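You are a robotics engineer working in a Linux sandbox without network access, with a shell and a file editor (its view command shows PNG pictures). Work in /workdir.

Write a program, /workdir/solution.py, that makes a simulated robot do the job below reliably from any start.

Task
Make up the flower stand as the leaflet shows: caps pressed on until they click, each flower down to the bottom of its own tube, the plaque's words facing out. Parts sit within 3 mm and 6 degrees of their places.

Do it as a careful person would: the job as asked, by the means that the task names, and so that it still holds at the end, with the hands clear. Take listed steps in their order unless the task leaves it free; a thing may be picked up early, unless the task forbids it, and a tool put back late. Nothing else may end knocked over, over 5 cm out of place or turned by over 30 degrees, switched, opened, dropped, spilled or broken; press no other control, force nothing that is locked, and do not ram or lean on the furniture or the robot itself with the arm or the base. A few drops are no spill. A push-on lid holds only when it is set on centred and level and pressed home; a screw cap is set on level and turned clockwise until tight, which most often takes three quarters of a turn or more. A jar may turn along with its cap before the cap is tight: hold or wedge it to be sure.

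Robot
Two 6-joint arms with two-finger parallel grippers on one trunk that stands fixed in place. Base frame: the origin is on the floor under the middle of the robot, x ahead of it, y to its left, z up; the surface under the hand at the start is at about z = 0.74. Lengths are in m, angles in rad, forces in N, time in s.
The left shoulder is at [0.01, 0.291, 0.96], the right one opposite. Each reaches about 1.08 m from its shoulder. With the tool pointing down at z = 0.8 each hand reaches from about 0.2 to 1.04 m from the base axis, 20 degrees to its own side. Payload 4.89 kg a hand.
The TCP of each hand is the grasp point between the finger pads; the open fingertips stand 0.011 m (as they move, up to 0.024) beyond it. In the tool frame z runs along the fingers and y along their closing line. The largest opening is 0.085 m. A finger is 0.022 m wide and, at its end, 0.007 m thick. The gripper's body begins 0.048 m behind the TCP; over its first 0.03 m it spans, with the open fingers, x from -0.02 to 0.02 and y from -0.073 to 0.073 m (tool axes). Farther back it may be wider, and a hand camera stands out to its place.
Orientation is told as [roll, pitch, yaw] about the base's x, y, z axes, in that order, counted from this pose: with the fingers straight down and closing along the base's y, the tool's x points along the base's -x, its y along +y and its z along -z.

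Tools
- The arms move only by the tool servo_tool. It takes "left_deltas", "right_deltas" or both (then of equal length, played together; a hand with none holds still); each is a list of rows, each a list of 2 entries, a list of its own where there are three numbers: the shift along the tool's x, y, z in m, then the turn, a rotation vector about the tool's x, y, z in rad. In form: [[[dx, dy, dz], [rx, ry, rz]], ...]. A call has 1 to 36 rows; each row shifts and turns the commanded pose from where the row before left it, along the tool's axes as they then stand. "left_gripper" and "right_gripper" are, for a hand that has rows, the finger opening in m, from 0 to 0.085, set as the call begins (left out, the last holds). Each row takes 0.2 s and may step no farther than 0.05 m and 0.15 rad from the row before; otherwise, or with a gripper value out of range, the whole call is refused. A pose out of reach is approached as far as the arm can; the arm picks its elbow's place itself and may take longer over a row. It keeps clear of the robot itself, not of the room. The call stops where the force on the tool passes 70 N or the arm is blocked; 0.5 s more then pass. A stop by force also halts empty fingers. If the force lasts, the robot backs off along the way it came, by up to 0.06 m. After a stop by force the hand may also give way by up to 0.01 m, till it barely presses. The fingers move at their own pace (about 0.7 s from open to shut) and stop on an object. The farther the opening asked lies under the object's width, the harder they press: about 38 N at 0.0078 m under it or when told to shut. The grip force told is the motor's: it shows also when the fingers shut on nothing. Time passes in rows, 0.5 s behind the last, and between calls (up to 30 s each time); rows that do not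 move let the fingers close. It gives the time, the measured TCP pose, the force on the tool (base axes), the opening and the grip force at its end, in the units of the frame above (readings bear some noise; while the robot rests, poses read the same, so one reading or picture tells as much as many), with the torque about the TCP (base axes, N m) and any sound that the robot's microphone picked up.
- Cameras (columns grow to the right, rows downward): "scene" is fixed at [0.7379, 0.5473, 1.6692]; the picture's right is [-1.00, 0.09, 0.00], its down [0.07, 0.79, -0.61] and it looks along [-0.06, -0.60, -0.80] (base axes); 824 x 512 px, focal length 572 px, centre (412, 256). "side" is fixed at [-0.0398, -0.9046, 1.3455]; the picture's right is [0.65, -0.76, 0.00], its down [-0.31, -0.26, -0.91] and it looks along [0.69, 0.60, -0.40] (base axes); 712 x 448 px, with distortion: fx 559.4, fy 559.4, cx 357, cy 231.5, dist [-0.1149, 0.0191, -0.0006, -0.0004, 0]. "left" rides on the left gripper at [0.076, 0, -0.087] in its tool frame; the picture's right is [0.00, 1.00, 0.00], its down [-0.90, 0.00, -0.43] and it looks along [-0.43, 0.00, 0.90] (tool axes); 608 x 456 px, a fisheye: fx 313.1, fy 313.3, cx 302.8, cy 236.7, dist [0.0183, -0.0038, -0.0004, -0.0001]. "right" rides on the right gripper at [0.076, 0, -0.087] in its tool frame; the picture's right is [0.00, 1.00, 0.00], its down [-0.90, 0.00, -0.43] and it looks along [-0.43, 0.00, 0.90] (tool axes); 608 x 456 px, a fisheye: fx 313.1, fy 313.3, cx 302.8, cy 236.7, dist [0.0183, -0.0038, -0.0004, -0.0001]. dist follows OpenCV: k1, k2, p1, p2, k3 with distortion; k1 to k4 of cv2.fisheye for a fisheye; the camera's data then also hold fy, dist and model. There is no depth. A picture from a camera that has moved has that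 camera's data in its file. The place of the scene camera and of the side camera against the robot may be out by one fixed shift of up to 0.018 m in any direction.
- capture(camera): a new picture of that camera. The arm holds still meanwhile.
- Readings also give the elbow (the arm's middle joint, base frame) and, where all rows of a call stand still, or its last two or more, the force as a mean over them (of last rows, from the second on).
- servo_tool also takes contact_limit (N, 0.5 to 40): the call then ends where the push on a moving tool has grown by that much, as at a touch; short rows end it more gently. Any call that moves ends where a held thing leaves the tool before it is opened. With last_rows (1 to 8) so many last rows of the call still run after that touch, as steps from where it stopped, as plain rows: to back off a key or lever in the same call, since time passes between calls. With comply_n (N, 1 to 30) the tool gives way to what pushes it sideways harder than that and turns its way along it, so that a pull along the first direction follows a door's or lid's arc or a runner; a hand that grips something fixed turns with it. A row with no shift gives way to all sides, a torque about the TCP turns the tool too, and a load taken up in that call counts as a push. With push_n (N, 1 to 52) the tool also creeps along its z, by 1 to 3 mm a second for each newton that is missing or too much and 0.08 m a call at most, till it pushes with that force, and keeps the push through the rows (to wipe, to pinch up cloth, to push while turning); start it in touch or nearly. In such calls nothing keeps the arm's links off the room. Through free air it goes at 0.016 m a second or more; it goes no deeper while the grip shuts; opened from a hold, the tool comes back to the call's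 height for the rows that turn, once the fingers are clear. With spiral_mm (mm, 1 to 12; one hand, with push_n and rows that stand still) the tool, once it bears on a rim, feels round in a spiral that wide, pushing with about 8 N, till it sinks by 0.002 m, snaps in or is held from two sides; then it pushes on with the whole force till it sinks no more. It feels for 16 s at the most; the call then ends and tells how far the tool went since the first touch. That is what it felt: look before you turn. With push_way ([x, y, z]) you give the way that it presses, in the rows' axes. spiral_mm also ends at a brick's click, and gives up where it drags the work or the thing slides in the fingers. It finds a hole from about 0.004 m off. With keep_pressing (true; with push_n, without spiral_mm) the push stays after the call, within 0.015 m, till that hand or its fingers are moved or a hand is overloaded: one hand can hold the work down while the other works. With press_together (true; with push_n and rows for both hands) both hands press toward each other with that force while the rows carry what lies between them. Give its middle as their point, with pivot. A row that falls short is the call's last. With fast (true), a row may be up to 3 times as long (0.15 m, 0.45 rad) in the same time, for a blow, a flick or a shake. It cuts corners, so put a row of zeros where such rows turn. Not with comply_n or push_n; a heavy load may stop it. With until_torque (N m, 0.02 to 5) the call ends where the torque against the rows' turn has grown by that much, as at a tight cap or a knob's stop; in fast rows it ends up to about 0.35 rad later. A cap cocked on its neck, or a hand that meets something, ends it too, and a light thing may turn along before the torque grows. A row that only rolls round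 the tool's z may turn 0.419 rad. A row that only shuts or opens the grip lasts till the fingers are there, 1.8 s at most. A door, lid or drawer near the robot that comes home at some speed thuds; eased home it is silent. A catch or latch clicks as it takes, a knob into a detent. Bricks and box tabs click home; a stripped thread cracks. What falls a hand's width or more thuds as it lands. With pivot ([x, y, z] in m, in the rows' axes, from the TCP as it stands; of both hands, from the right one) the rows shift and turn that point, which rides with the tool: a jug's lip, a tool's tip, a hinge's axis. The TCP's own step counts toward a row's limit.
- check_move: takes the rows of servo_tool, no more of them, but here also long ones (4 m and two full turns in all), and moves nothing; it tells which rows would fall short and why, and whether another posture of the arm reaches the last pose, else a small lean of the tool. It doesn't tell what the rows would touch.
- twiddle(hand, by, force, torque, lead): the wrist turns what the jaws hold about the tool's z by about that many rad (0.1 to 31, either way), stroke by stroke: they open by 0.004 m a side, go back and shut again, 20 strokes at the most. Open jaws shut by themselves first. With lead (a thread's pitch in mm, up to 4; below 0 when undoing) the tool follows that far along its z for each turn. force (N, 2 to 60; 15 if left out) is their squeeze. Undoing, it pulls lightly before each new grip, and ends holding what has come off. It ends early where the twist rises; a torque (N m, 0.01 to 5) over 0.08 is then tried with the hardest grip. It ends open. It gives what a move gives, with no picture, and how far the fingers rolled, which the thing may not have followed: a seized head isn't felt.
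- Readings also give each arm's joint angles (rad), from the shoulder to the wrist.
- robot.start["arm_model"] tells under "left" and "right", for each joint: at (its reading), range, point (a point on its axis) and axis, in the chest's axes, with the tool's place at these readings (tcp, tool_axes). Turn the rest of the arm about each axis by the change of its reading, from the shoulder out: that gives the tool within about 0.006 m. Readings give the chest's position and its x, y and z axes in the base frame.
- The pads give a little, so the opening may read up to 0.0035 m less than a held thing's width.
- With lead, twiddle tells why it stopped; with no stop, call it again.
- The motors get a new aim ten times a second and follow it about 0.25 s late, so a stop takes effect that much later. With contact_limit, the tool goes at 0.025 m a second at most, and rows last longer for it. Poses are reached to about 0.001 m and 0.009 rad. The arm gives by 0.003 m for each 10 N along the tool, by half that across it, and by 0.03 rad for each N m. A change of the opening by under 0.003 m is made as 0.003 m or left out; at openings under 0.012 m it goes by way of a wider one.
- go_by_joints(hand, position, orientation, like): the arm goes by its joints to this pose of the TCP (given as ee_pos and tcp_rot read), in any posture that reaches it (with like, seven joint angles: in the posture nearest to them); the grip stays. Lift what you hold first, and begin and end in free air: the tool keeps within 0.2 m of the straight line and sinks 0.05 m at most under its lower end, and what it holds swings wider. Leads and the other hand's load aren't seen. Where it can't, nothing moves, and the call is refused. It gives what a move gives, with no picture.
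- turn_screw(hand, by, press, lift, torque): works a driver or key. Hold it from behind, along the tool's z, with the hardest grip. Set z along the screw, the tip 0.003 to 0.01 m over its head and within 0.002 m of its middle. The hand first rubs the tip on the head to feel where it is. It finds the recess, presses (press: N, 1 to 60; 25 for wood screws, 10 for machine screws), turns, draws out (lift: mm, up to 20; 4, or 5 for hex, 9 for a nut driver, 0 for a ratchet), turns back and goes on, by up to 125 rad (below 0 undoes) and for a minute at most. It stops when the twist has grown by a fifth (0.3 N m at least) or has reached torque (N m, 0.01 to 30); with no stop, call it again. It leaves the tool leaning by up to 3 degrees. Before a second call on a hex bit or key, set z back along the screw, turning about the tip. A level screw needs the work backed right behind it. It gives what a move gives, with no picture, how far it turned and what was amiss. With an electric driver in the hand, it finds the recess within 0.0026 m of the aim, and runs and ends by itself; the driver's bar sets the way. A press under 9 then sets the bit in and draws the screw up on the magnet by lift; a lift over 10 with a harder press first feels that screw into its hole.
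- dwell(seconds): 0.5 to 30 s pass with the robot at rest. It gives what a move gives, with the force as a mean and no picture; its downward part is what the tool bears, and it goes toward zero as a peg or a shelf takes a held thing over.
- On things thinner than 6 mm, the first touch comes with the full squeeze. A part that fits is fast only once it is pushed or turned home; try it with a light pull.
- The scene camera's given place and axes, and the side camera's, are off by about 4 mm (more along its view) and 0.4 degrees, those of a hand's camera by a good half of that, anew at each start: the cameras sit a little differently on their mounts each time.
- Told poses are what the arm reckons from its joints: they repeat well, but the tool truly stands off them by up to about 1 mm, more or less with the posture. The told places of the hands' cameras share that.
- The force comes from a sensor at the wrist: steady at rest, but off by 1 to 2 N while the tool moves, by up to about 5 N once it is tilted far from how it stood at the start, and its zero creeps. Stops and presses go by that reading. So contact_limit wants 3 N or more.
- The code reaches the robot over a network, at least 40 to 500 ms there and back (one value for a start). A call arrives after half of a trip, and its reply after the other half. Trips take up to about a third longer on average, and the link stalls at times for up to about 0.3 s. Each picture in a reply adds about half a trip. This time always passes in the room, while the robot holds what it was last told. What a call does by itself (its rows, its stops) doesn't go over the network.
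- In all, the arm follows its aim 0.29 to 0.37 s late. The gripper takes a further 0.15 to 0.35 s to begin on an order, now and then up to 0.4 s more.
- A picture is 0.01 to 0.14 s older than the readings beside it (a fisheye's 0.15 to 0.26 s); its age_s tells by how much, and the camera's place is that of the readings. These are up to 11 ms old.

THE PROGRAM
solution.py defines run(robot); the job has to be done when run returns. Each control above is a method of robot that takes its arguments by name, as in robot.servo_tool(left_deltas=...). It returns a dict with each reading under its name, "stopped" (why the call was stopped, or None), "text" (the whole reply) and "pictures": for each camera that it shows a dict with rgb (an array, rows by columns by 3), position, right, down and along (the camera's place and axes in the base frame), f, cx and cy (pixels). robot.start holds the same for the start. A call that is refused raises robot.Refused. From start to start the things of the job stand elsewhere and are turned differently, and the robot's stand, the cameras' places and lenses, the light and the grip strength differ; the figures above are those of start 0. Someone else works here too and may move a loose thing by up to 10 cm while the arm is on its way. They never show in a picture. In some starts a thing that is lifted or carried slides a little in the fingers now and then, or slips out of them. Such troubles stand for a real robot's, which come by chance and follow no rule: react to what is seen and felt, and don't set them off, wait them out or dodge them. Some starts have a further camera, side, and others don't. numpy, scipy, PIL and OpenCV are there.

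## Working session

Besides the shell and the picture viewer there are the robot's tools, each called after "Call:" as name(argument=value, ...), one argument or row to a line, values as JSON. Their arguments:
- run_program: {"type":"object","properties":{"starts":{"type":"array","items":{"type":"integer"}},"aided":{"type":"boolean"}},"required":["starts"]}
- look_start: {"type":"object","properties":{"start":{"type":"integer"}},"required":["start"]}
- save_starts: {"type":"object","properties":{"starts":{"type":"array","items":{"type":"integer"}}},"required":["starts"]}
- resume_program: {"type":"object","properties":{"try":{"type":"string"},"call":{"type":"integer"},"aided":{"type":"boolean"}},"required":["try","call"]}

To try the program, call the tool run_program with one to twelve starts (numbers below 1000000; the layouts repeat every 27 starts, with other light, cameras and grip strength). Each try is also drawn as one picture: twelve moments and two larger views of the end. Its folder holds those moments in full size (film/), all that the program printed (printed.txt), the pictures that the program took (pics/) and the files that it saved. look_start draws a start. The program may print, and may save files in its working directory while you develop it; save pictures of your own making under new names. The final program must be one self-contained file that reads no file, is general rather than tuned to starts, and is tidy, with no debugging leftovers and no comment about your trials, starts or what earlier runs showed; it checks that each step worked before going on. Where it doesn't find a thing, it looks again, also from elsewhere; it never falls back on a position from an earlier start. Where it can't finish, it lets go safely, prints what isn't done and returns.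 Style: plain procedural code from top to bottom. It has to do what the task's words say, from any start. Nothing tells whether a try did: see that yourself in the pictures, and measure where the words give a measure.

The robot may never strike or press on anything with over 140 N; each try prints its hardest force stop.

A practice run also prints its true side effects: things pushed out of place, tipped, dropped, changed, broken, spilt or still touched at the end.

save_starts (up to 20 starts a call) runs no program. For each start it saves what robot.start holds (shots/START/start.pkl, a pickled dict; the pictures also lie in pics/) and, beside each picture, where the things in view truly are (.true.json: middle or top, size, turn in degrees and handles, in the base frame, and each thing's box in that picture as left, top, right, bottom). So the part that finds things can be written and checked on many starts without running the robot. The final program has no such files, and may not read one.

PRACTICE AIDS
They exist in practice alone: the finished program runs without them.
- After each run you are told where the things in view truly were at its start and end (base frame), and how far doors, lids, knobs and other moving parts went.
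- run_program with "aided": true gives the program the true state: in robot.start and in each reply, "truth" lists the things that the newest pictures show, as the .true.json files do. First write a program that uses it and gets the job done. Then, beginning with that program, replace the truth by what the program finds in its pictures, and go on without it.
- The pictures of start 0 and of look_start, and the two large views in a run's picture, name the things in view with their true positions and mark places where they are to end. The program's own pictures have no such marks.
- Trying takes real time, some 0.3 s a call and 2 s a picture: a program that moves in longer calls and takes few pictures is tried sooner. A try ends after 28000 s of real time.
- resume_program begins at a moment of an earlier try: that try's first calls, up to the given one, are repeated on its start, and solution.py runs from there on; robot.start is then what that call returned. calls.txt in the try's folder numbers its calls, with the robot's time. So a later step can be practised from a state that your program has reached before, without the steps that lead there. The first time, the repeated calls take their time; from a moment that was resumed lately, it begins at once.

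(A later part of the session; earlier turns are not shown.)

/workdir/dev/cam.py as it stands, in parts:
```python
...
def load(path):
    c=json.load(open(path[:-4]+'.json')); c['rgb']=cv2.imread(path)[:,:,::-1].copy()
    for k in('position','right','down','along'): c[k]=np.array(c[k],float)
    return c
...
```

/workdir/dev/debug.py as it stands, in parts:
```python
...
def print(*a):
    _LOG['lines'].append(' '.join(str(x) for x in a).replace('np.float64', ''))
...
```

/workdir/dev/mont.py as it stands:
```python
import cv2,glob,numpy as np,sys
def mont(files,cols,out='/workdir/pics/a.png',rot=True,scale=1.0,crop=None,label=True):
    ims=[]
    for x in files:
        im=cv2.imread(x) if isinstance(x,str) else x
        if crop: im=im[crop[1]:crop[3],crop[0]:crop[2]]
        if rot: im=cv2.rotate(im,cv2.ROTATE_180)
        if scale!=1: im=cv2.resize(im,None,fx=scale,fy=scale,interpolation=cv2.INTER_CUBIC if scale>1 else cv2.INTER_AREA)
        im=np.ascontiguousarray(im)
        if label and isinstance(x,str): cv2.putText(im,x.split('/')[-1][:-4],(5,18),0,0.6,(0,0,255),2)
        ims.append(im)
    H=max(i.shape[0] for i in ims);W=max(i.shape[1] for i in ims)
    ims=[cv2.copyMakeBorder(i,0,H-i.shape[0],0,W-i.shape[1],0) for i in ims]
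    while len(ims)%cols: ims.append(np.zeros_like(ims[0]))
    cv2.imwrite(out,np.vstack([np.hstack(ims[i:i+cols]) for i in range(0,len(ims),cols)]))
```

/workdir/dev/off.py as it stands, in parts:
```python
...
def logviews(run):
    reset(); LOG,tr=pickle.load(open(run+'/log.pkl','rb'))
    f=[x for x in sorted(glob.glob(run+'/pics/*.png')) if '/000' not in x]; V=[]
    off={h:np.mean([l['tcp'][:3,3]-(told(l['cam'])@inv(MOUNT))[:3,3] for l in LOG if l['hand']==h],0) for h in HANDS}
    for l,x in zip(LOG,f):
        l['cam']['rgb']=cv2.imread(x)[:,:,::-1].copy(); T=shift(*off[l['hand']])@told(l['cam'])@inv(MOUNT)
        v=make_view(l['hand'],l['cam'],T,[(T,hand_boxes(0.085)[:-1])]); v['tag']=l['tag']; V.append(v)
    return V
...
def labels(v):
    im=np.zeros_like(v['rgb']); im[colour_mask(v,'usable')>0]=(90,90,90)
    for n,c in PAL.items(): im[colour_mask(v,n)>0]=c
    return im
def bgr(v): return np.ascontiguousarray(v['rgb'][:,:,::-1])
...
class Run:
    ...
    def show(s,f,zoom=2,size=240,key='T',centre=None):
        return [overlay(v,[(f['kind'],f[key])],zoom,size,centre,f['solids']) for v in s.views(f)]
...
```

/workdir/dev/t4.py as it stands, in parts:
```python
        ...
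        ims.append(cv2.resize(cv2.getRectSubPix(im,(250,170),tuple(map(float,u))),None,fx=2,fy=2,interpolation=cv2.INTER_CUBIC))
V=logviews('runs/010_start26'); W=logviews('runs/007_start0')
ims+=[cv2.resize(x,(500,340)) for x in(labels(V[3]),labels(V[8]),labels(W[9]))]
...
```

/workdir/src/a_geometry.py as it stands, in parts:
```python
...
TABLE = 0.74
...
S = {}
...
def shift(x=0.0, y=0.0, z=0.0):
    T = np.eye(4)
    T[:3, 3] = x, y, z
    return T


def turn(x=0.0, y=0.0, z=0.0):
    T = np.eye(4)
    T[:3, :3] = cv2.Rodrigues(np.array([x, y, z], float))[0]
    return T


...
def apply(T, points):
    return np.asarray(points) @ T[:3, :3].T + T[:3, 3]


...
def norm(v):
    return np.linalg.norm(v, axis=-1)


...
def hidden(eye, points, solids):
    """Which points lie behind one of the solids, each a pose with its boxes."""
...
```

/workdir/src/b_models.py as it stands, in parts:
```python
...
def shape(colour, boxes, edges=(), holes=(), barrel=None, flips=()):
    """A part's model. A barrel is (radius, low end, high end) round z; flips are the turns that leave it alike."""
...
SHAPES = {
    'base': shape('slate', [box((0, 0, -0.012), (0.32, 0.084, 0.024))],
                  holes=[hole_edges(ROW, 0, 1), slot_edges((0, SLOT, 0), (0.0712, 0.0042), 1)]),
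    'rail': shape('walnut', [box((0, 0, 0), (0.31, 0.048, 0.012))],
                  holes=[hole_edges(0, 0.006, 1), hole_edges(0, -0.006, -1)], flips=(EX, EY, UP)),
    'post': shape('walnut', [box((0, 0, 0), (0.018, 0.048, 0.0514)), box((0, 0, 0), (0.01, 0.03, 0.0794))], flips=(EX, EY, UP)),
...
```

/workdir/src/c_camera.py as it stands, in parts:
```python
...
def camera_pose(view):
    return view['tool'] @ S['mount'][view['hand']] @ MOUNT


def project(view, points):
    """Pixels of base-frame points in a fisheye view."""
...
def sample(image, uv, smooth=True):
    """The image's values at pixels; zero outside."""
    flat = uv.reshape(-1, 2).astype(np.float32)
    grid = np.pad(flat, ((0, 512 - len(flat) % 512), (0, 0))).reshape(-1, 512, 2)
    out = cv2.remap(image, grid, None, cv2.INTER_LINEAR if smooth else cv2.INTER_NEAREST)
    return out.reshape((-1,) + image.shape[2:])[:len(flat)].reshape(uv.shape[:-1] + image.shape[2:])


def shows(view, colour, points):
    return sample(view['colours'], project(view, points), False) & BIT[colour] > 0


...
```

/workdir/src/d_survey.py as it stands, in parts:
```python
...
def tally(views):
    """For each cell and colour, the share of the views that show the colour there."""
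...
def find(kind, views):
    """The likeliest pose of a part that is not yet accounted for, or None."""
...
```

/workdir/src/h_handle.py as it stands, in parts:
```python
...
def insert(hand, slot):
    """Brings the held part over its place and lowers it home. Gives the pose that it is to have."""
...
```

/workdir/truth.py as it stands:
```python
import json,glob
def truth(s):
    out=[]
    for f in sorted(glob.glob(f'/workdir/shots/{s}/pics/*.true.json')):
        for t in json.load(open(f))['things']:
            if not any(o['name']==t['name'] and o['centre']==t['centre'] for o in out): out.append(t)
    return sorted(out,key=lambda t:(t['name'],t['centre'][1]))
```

View /workdir/pics/a.png

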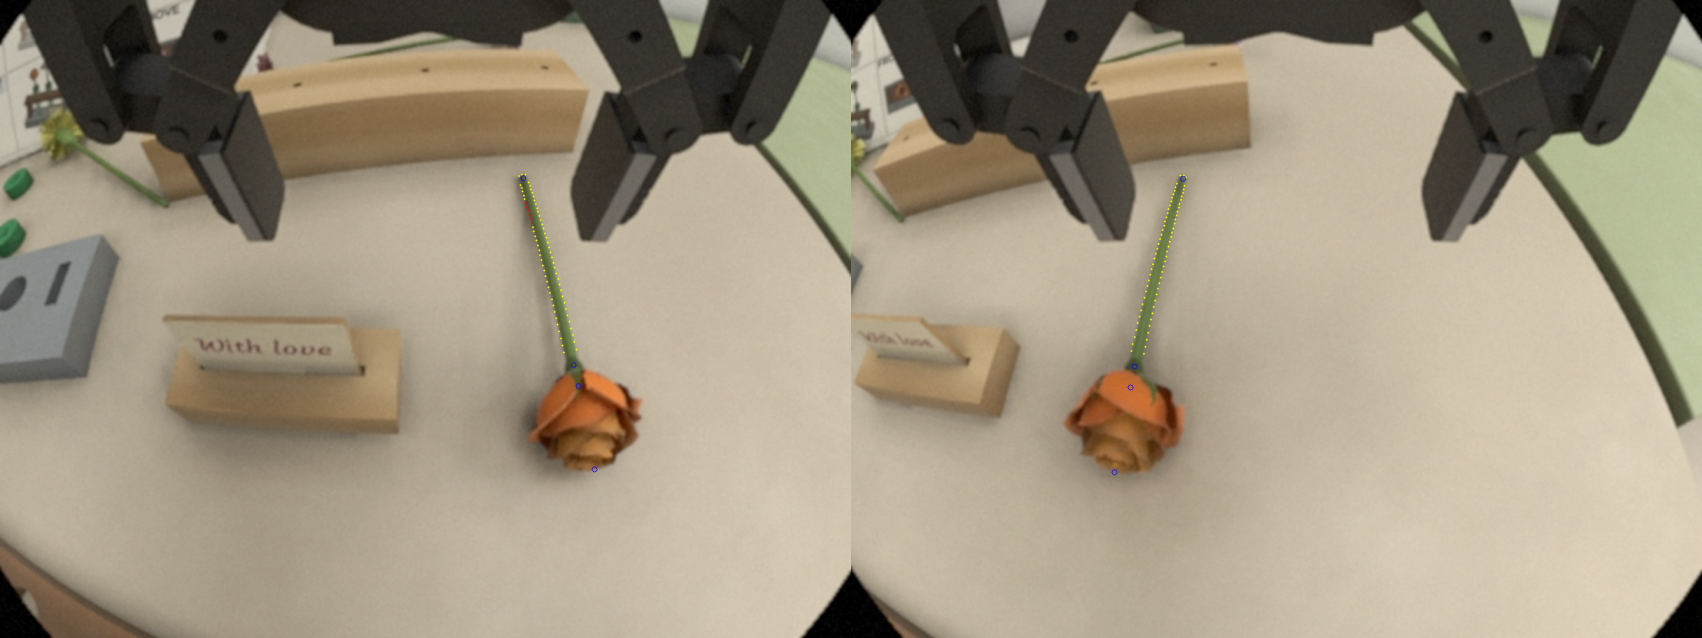

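```bash
cd /workdir && sed -n '52,65p;111,127p' runs/026_start4/log.txt | cut -c1-140; cat > /tmp/t.py <<'EOF'
exec(open('/workdir/dev/off.py').read())
r=Run('026_start4')
ims=[]
for line in (64,125):
    for f in r.log['fits']:
        if f['line']==line and f['kind']!='base': print(line,f['kind'],f['support']); ims+=r.show(f,zoom=2,size=200)
mont(ims,4)
EOF
python /tmp/t.py
```

```text
51 FILL 4 tube call 162 t 273
52   look tube 0.69 [0.6 0.5]
53   plan left 0.02 [0.902 0.384 0.864] 1 0.049
54   grip 25.2 35.0
55   put 0 0
56   base [((0.94), [1.0, 0.8]), ((0.94), [0.3, 1.5])]
57   mate 0.93 [0.6, 0.5]
58   measure 0.79 [0.1 0.7 0.1] [ -2.4 -12.7   0. ]
59   base [((0.94), [0.6, 0.7]), ((0.94), [0.4, 1.5])]
60   mate 0.91 [0.6, 0.7]
61   measure 0.69 [ 1.4 -0.1 -1.3] [ 1.  -3.3 -0. ]
62   lower True 0.7 [-0.5, -0.3, 0.3] 24.8
63   base [((0.94), [0.7, 0.6]), ((0.94), [0.3, 1.5])]
64   seated 0.68 [1.1 1.3 0.3] 0.4
110 FILL 8 cap call 298 t 502
111   look cap 0.92 [1.  3.1]
112   plan left 0.05 [0.734 0.451 0.768] 0 0.055
113   grip 18.5 34.2
114   put 0 0
115   base [((0.77), [0.7, 1.0]), ((0.95), [1.1, 1.5])]
116   mate 0.71 [1.8, 1.1]
117   measure 0.58 [0.4 0.9 1. ] [ -0.5 -90.8  -0. ]
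118   base [((0.96), [0.9, 0.4]), ((0.95), [1.1, 1.2])]
119   mate 0.54 [1.5, 1.1]
120   measure 0.75 [-0.1 -0.7 -2.7] [ 0.  60.3 -0. ]
121   lower True 1.4 [-0.2, -0.7, 1.5] 31.5
122   press 20 False -0.4 [-0.7, -0.3, 3.4]
123   press 30 True -14.9 [-1.1, -0.4, 22.5]
124   base [((0.82), [0.6, 0.2]), ((0.95), [1.1, 1.3])]
125   seated 0.29 [ 2.4  1.1 -1.8] 0.3
126 FILL 9 cap call 329 t 556
64 tube 0.6818181818181818
125 cap 0.2857142857142857
```

View /workdir/pics/a.png

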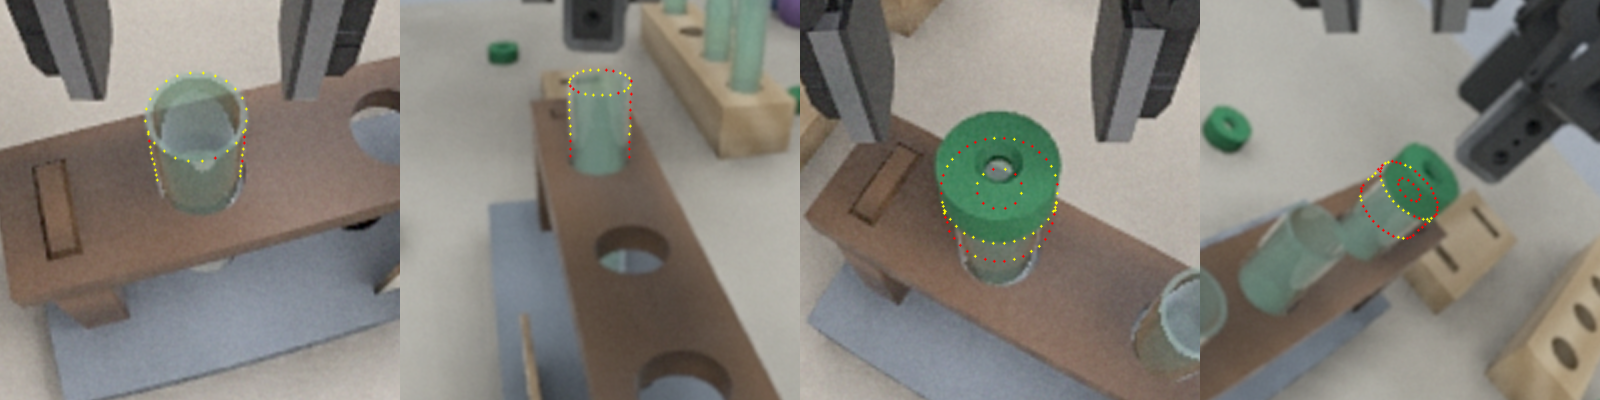

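```bash
cd /workdir && for s in 1 2 3 4; do echo "== $s"; awk '/FILL/{k=$4; printf "\n%s: ",k} /lower/{printf "L%s ",$4} /spiral/{printf "sp "} /press/{printf "P%s%s(%s) ",$3,substr($4,1,1),$5} /seated/{$1="";$2=""; printf "|%s",$0}' runs/026_start$s/log.txt | cut -c1-110; done
```

```text
== 1

post: L1.0 |  0.9 [-0.3 0.1 0.3] 0.1
post: L0.9 |  0.92 [-0.3 0.2 0.5] 0.4
plaque: L0.7 |  0.93 [ 0.2 -0.1 0.7] 0.2
rail: L1.3 |  0.97 [ 0.3 -0.3 0.8] 0.3
tube: L11.7 sp L11.4 sp L0.3 |  0.62 [ 0.7 0.4 -0.1] 0.4
tube: L0.5 |  0.71 [0. 0.4 0. ] 0.5
tube: L-2.0 |  0.64 [1.3 0.2 0. ] 0.4
tube: L1.1 |  0.58 [ 0.6 -0.8 0.3] 0.4
cap: L2.5 P20T(-1.4) |  0.9 [-0.1 0.6 0.2] 0.4
cap: L1.8 P20F(-0.0) P30T(-1.3) |  0.91 [-1.2 1.2 1.6] 0.4
cap: L1.9 P20T(-1.2) |  0.9 [ 0.8 -0.5 0.7] 0.3
cap: L1.7 P20T(-1.4) |  0.91 [ 0.2 -0.6 0.2] 0.9
gerbera: L29.5 |  0.55 [ 1.1 -0.7 -0. ] 0.6
rose: L28.2 |  0.45 [-0.1 -0.7 -0. ] 0.8
daisy: 
== 2

post: L1.0 |  0.9 [ 0.2 -0.1 0.3] 0.2
post: L1.0 |  0.93 [-0.3 -0.2 0.5] 0.3
plaque: L1.0 |  0.9 [ 0.2 -0.8 0.8] 0.2
rail: L1.1 |  0.94 [-0.1 0.2 0.9] 0.4
tube: L0.5 |  0.75 [ 1. -0.1 0.1] 0.7
tube: L-0.2 |  0.7 [ 0.3 -0.1 0.5] 0.2
tube: L74.9 L74.9 L-0.2 |  0.68 [ 0.8 -0.8 0.2] 0.5
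tube: L0.4 |  0.72 [-0.4 -0.3 0.1] 0.7
cap: L1.0 P20F(-0.2) P30T(-6.3) |  0.91 [0.5 0.8 0.4] 0.5
cap: L2.0 P20T(-1.5) |  0.93 [0.1 0.2 0.7] 0.1
cap: L2.0 P20T(-1.4) |  0.93 [ 0.2 -0.7 0.6] 0.5
cap: L1.5 P20T(-1.1) |  0.95 [-0.6 -0.6 0.4] 0.2
gerbera: L23.4 |  0.54 [ 0.4 -1.6 -0. ] 1.3
rose: L22.3 |  0.52 [0.5 0.3 0. ] 1.0
daisy: L2.0 |  0.57 [-0.1 0.2 -0. ] 0.6
carnation: L2.5 |  0.93 [-1.2 0. 0. ] 0.6
== 3

post: L0.6 |  0.92 [-0.2 0.4 0.4] 0.4
post: L1.1 |  0.86 [-0. 0.1 0.5] 0.2
plaque: L0.9 |  0.93 [ 0.3 -0.2 0.7] 0.4
rail: L0.8 |  0.91 [0. 0.3 0.8] 0.3
tube: L1.0 |  0.71 [0.8 1. 0.5] 0.3
tube: L0.4 |  0.74 [-0.4 1.1 0.1] 0.7
tube: L75.8 L75.8 L75.9 L75.9 L75.5 L75.5 L75.1 L75.1 L0.1 |  0.7 [0. 0.2 0.3] 0.2
tube: L0.6 |  0.74 [ 1. 0. -0.1] 0.4
cap: L1.0 P20T(-1.3) |  0.9 [ 0.4 0.4 -0.1] 0.1
cap: L2.1 P20T(-2.0) |  0.88 [-0.2 0.5 0.3] 0.4
cap: L1.3 P20T(-1.5) |  0.91 [ 0.1 -0. 0.2] 0.2
cap: L0.3 P20F(-0.1) P30T(-6.5) |  0.87 [-0.1 0.2 0.3] 0.6
gerbera: L24.7 
== 4

post: L1.0 |  0.93 [0.4 0.3 0.2] 0.3
post: L1.1 |  0.95 [-0.1 -0.2 0.4] 0.1
plaque: L1.1 |  0.95 [-0.2 -0.6 0.2] 0.2
rail: L1.6 |  0.94 [0.8 0.4 0.8] 0.2
tube: L0.7 |  0.68 [1.1 1.3 0.3] 0.4
tube: L13.4 sp L-0.5 |  0.73 [-0. 0.5 0.4] 0.5
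tube: L1.0 |  0.73 [ 1.2 -0.2 0. ] 0.7
tube: L0.4 |  0.73 [ 1.1 0. -0.1] 0.7
cap: L1.4 P20F(-0.4) P30T(-14.9) |  0.29 [ 2.4 1.1 -1.8] 0.3
cap: L1.7 P20T(-1.7) |  0.86 [0. 0.1 0.3] 0.2
cap: L1.4 P20T(-1.5) |  0.93 [ 0.1 -0.1 0.4] 0.0
cap: 
```

```bash
cd /workdir && cat dev/truth.py; cat > /tmp/t.py <<'EOF'
exec(open('/workdir/dev/off.py').read())
ims=[]
for s in (0,5,11,14,17,20,24,25,26):
    im=cv2.imread(f'shots/{s}/pics/000_scene.png'); c=json.load(open(f'shots/{s}/pics/000_scene.json'))
    tr=json.load(open(f'shots/{s}/pics/000_scene.true.json'))
    if s==0: print(str(tr)[:600])
    cv2.putText(im,str(s),(10,40),0,1.3,(0,0,255),3); ims.append(im)
mont(ims,3,rot=False,scale=0.75)
EOF
python /tmp/t.py
```

```text
{'time_s': 0.0, 'things': [{'name': 'slate stand base', 'centre': [0.731, -0.155, 0.752], 'size': [0.32, 0.084, 0.024], 'yaw': -90.0, 'tilt': 0, 'foot_top_z': [0.74, 0.764], 'box': [354, 187, 408, 324]}, {'name': 'stand post', 'centre': [0.855, -0.09, 0.78], 'size': [0.018, 0.048, 0.081], 'yaw': -75.0, 'tilt': 0, 'foot_top_z': [0.74, 0.821], 'box': [300, 257, 330, 289]}, {'name': 'stand post', 'centre': [0.663, 0.185, 0.78], 'size': [0.018, 0.048, 0.081], 'yaw': -109.0, 'tilt': 0, 'foot_top_z': [0.74, 0.821], 'box': [418, 387, 449, 416]}, {'name': 'top rail', 'centre': [0.537, -0.114, 0.746], cat: dev/truth.py: No such file or directory
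```

View /workdir/pics/a.png

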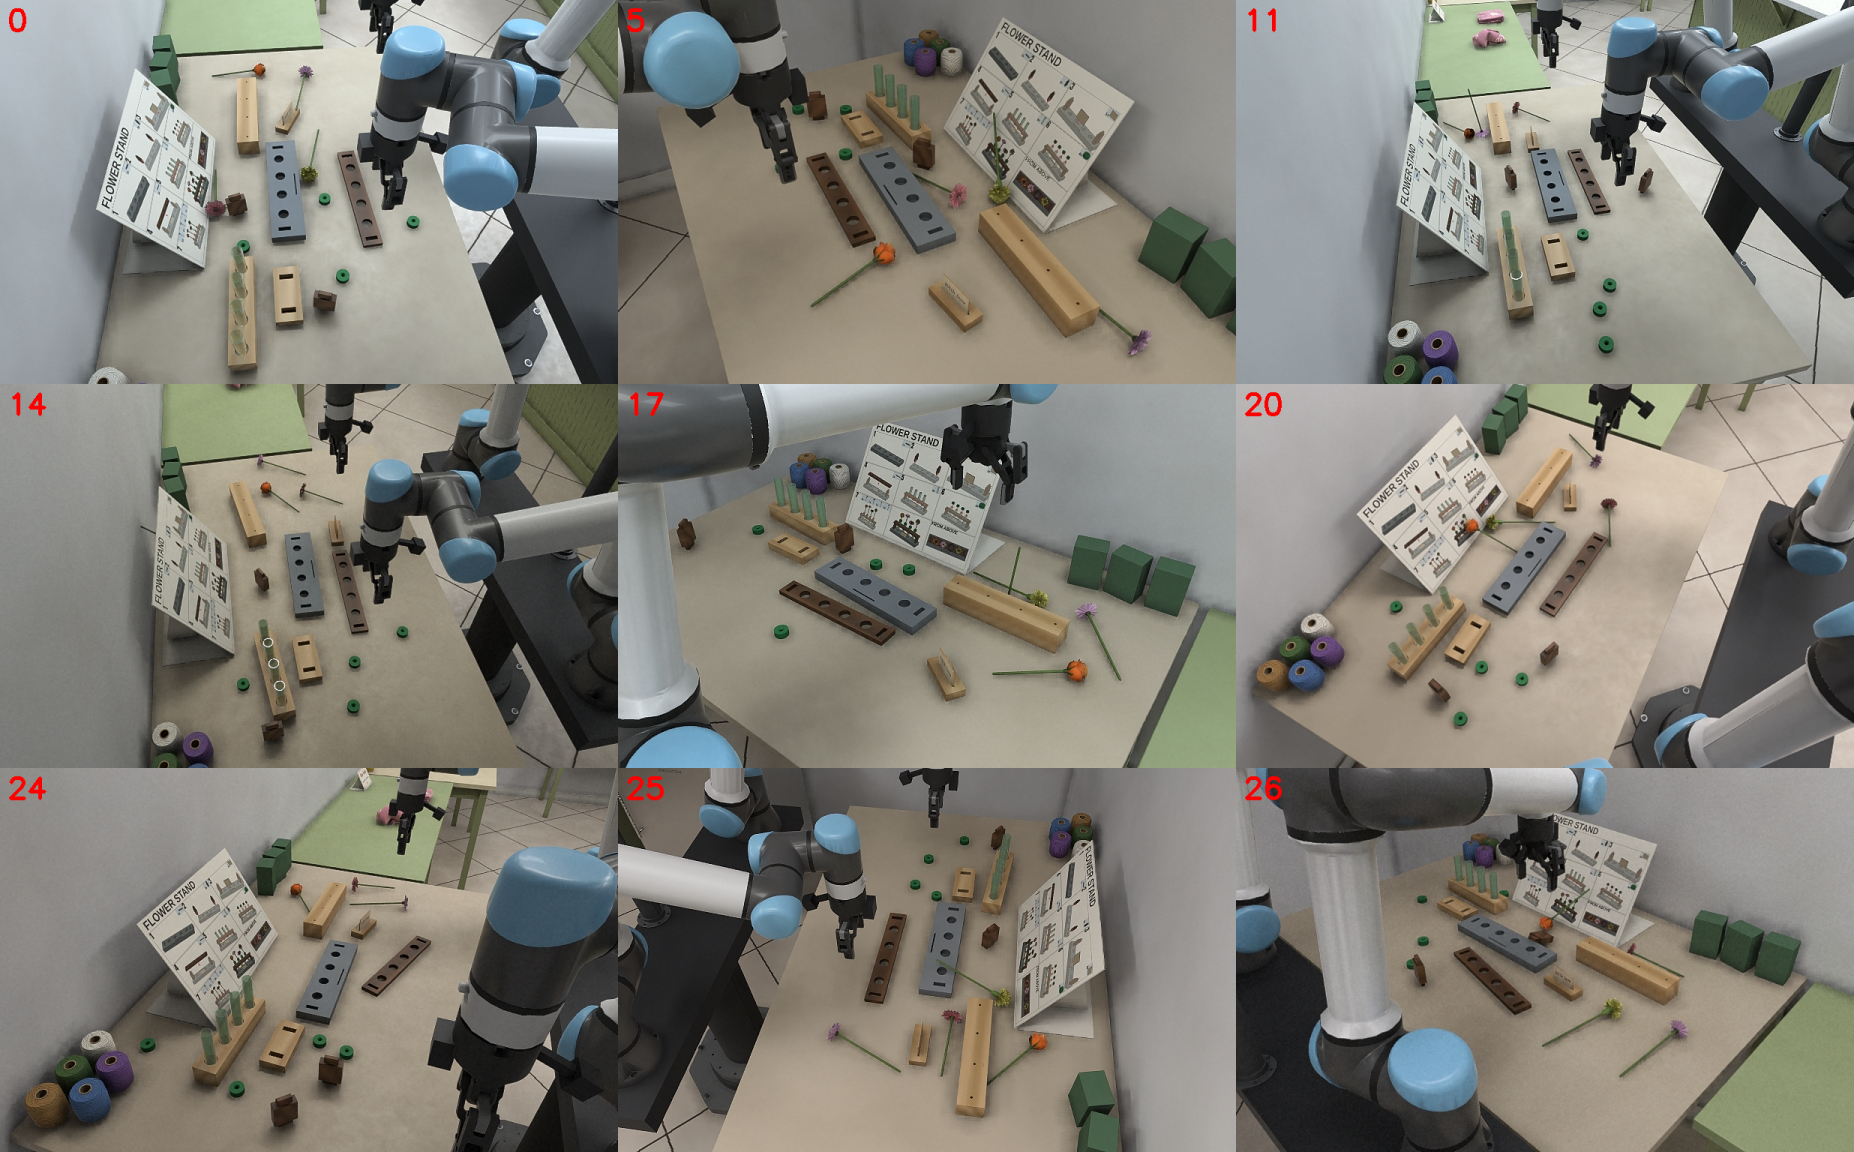

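```bash
cd /workdir && cat truth.py; cat > /tmp/t.py <<'EOF'
import sys; sys.path.insert(0,'/workdir')
from truth import truth
for s in range(27):
    t=truth(s)
    t=t if isinstance(t,list) else list(t.values())
    b=[x for x in t if 'base' in x['name']][0]
    out='%2d base %.2f %.2f %4d |'%(s,b['centre'][0],b['centre'][1],b['yaw'])
    for x in t:
        n=x['name'].split()[-1]; c=x['centre']
        far=min(((c[0]-.06)**2+(c[1]-y)**2)**.5 for y in (-.42,.42))
        if (n in('rose','daisy','gerbera','carnation') and c[2]>.757) or far>.9 or (n in ('post','cap','rail','plaque','tube') and x['tilt']>3): out+=' %s(%.2f %.2f %.3f t%d r%.2f)'%(n,*c,x['tilt'],far)
    print(out,len(t))
EOF
python /tmp/t.py
```

```text
import json,glob
def truth(s):
    out=[]
    for f in sorted(glob.glob(f'/workdir/shots/{s}/pics/*.true.json')):
        for t in json.load(open(f))['things']:
            if not any(o['name']==t['name'] and o['centre']==t['centre'] for o in out): out.append(t)
    return sorted(out,key=lambda t:(t['name'],t['centre'][1]))
 0 base 0.73 -0.15  -90 | daisy(0.65 -0.54 0.764 t90 r0.60) 16
 1 base 0.62 -0.05  -87 | 16
 2 base 0.61 0.05  -92 | 16
 3 base 0.61 -0.06  -91 | 16
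 4 base 0.76 0.02  -89 | carnation(1.02 -0.34 0.754 t84 r0.96) cap(0.97 0.30 0.747 t0 r0.92) 16
 5 base 0.77 -0.08  -92 | carnation(0.99 -0.11 0.799 t118 r0.98) post(0.86 -0.00 0.780 t0 r0.91) 16
 6 base 0.67 -0.14  -91 | 16
 7 base 0.61 0.09  -83 | 16
 8 base 0.70 -0.02  -91 | 16
 9 base 0.65 -0.07  -93 | 16
10 base 0.68 -0.12  -91 | daisy(0.96 -0.47 0.754 t84 r0.90) post(0.95 0.24 0.780 t0 r0.91) 16
11 base 0.74 0.02  -91 | carnation(1.11 -0.08 0.755 t84 r1.10) daisy(0.95 -0.32 0.836 t171 r0.89) rose(1.02 -0.36 0.752 t83 r0.97) post(0.87 0.00 0.780 t0 r0.91) 16
12 base 0.70 -0.09  -85 | 16
13 base 0.64 0.05   88 | 16
14 base 0.70 -0.10  -93 | carnation(1.08 -0.23 0.834 t142 r1.04) 16
15 base 0.59 -0.10  -94 | 16
16 base 0.51 0.09  178 | 16
17 base 0.67 -0.14  -94 | gerbera(0.83 -0.42 0.818 t175 r0.77) 16
18 base 0.73 0.03  -90 | 16
19 base 0.66 -0.07  -90 | 16
20 base 0.72 -0.02  -93 | rose(0.85 -0.05 0.775 t71 r0.87) cap(0.97 0.26 0.747 t0 r0.93) 16
21 base 0.66 -0.09  -91 | 16
22 base 0.73 0.05  -91 | rose(0.97 -0.31 0.753 t84 r0.92) cap(0.97 0.28 0.747 t0 r0.92) 16
23 base 0.75 0.09 -104 | gerbera(0.91 0.09 0.755 t81 r0.91) rose(0.98 -0.28 0.752 t83 r0.93) 16
24 base 0.71 0.04  -88 | carnation(1.04 -0.17 0.756 t83 r1.01) 16
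25 base 0.71 0.04  -91 | carnation(0.80 -0.08 0.775 t100 r0.81) 16
26 base 0.62 0.05  -90 | rose(0.80 -0.01 0.807 t131 r0.85) post(0.69 -0.01 0.757 t71 r0.75) 16
```

```bash
cd /workdir && cat > /tmp/t.py <<'EOF'
exec(open('/workdir/dev/off.py').read())
ims=[]
for s,run in ((11,'007_start11'),(14,'010_start14'),(24,'010_start24')):
    for t in truth(s):
        if 'carn' in t['name']: print(s,t); c=np.array(t['centre'])
    fs=sorted(glob.glob(f'runs/{run}/pics/*_right.png'))
    best=sorted(fs,key=lambda x:norm(np.array(json.load(open(x[:-4]+'.json'))['position'])-(0.95,-0.5,1.15)))[0]
    ims.append(cv2.rotate(cv2.imread(best),cv2.ROTATE_180))
for s in (11,14,24):
    f=f'shots/{s}/pics/000_side.png'
    import os
    ims.append(cv2.imread(f)[:, :608] if os.path.exists(f) else np.zeros((456,608,3),np.uint8))
mont(ims,3,rot=False)
EOF
python /tmp/t.py
```

```text
11 {'name': 'short carnation', 'centre': [1.106, -0.082, 0.755], 'size': [0.051, 0.051, 0.219], 'yaw': 139.0, 'tilt': 84, 'foot_top_z': [0.708, 0.801]}
14 {'name': 'short carnation', 'centre': [1.08, -0.227, 0.834], 'size': [0.051, 0.051, 0.219], 'yaw': -53.0, 'tilt': 142, 'foot_top_z': [0.726, 0.941]}
24 {'name': 'short carnation', 'centre': [1.044, -0.172, 0.756], 'size': [0.051, 0.051, 0.219], 'yaw': -131.0, 'tilt': 83, 'foot_top_z': [0.711, 0.802]}
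```

View /workdir/pics/a.png

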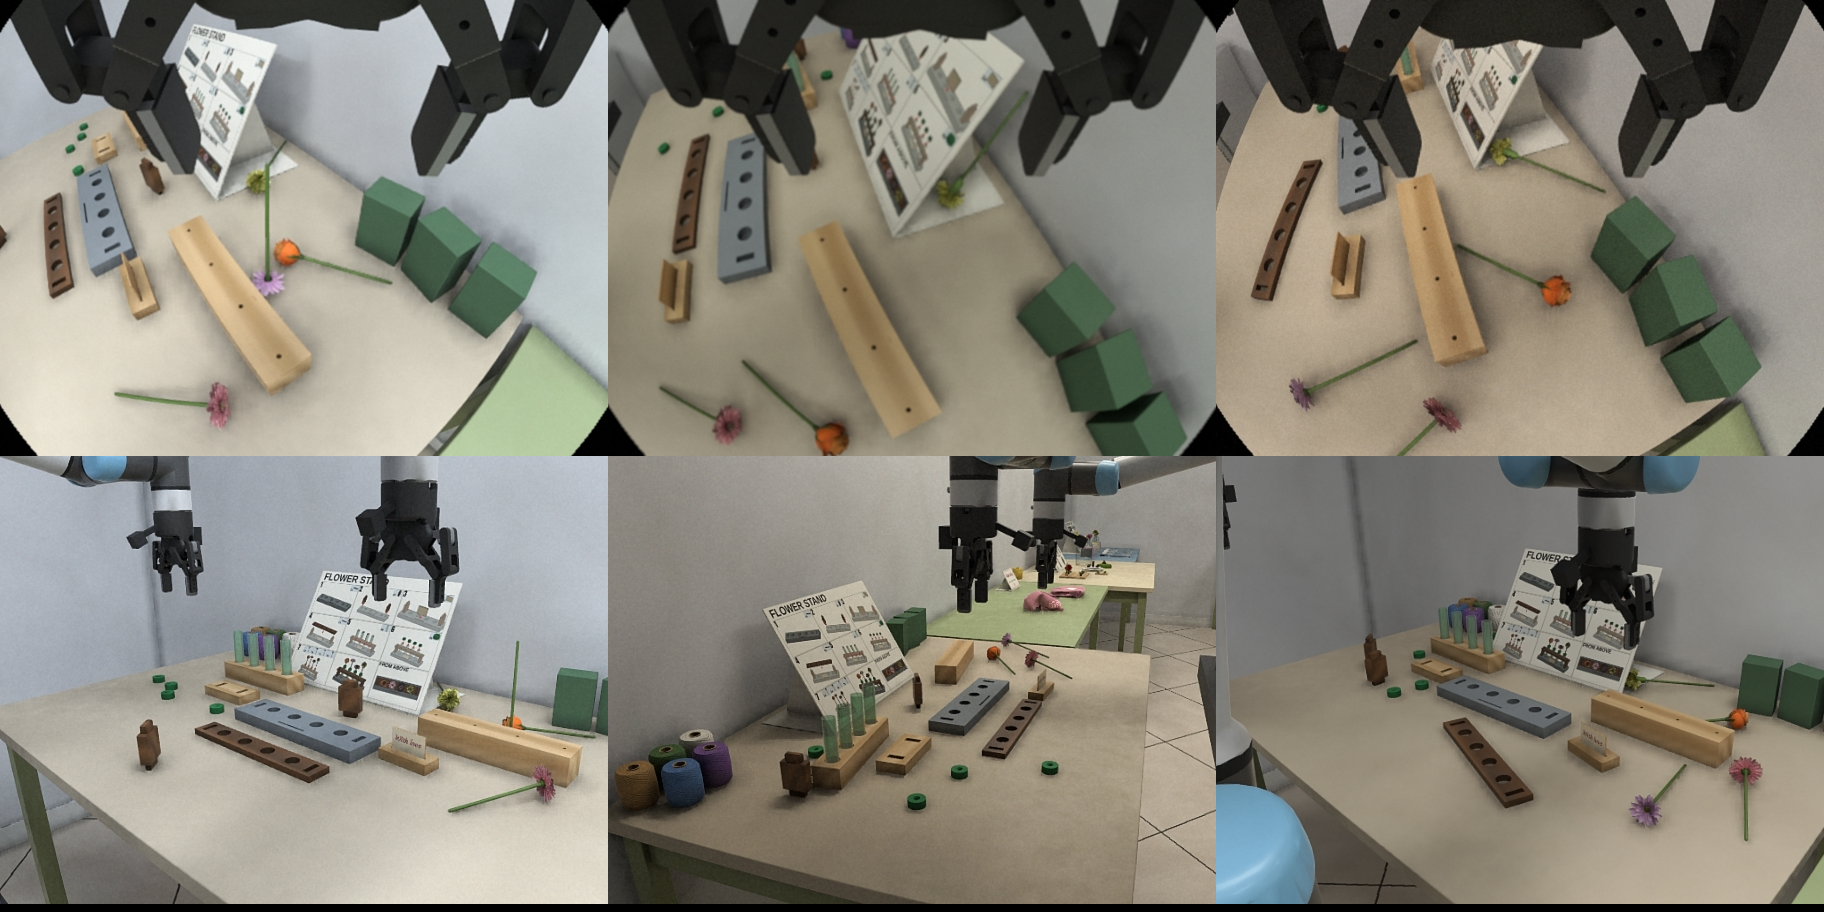

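```bash
cd /workdir && cat > /tmp/t.py <<'EOF'
exec(open('/workdir/dev/off.py').read())
ims=[]
for s,run,kind in ((17,'010_start17','gerbera'),(11,'007_start11','daisy'),(14,'010_start14','carnation'),(24,'010_start24','carnation')):
    V=logviews('runs/'+run); S.update(things=[],done=[])
    c=np.array([t for t in truth(s) if kind in t['name']][0]['centre'])
    near=sorted([v for v in V if shows(v,'usable',c)],key=lambda v:norm(camera_pose(v)[:3,3]-c))
    print(s,len(V),len(near),[round(float(norm((camera_pose(v)[:3,3]-c)[:2])),2) for v in near])
    for v in near[:3]:
        p=tuple(map(float,project(v,c)))
        ims+= [cv2.resize(cv2.getRectSubPix(x,(150,150),p),None,fx=2,fy=2) for x in (bgr(v),labels(v))]
mont(ims,6)
EOF
python /tmp/t.py
```

```text
17 19 7 [0.09, 0.11, 0.28, 0.27, 0.41, 0.47, 0.65]
11 25 4 [0.27, 0.25, 0.28, 0.55]
14 19 5 [0.35, 0.36, 0.42, 0.53, 0.87]
24 19 9 [0.42, 0.32, 0.45, 0.37, 0.44, 0.47, 0.49, 0.69, 0.8]
```

View /workdir/pics/a.png

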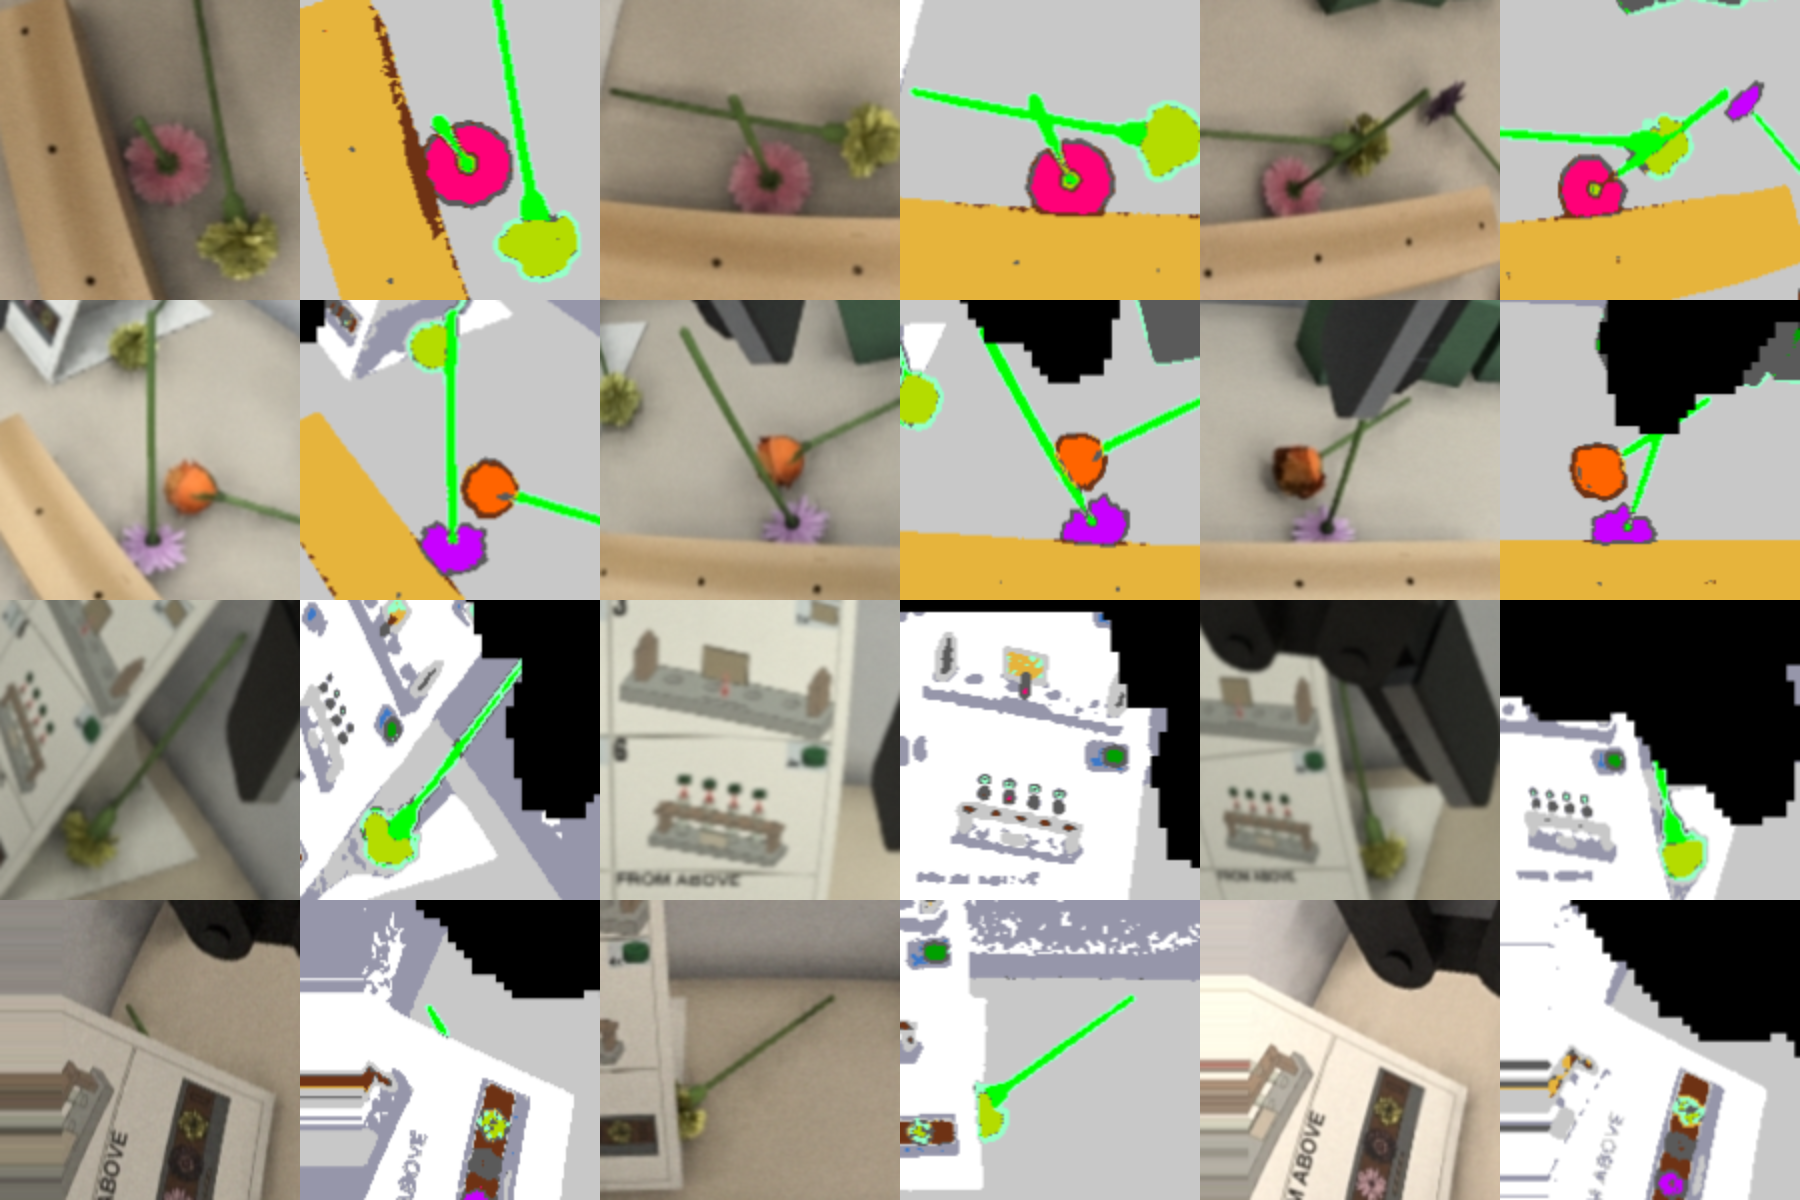

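```bash
cd /workdir && cat > /tmp/t.py <<'EOF'
exec(open('/workdir/dev/off.py').read())
ims=[]
for s,run in ((11,'007_start11'),(14,'010_start14'),(24,'010_start24'),(16,'010_start16'),(26,'010_start26'),(9,'010_start9')):
    V=logviews('runs/'+run); S.update(things=[],done=[]); tally(V); T=find('leaflet',V)
    foot=apply(T,(0,0,-0.157)); yaw=math.atan2(T[1,0],T[0,0]); print(s,foot*1000,round(np.degrees(yaw),1))
    F=shift(foot[0],foot[1],TABLE)@turn(z=yaw)
    xs=np.arange(-0.8,0.8,0.002); ys=np.arange(-0.05,0.45,0.002)
    P=apply(F,np.stack([*np.meshgrid(xs,ys[::-1]),np.zeros((len(ys),len(xs)))],-1))
    out=np.zeros(P.shape,np.uint8); best=np.full(P.shape[:2],9.0)
    for v in V:
        e=camera_pose(v)[:3,3]; d=norm(P-e); ok=shows(v,'usable',P)&~hidden(e,P.reshape(-1,3),[(T,SHAPES['leaflet']['boxes'])]).reshape(P.shape[:2])&(d<best)
        out[ok]=sample(bgr(v),project(v,P))[ok]; best[ok]=d[ok]
    for y in (0,.1,.2,.3): 
        r=int((0.45-y)/0.002); out[r,::6]=(0,0,255); cv2.putText(out,str(y),(2,r),0,0.4,(0,0,255))
    cv2.putText(out,str(s),(380,20),0,0.7,(0,0,255),2); ims.append(out)
mont(ims,2,rot=False)
EOF
python /tmp/t.py
```

```text
11 [958.29 100.97 745.71] -91.5
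14 [928.35 -60.61 743.63] -91.1
24 [919.58  87.94 742.79] -88.3
16 [805.49  14.28 735.87] -90.4
26 [810.41  34.66 740.1 ] -91.1
9 [ 856.02 -174.4   748.69] -95.1
```

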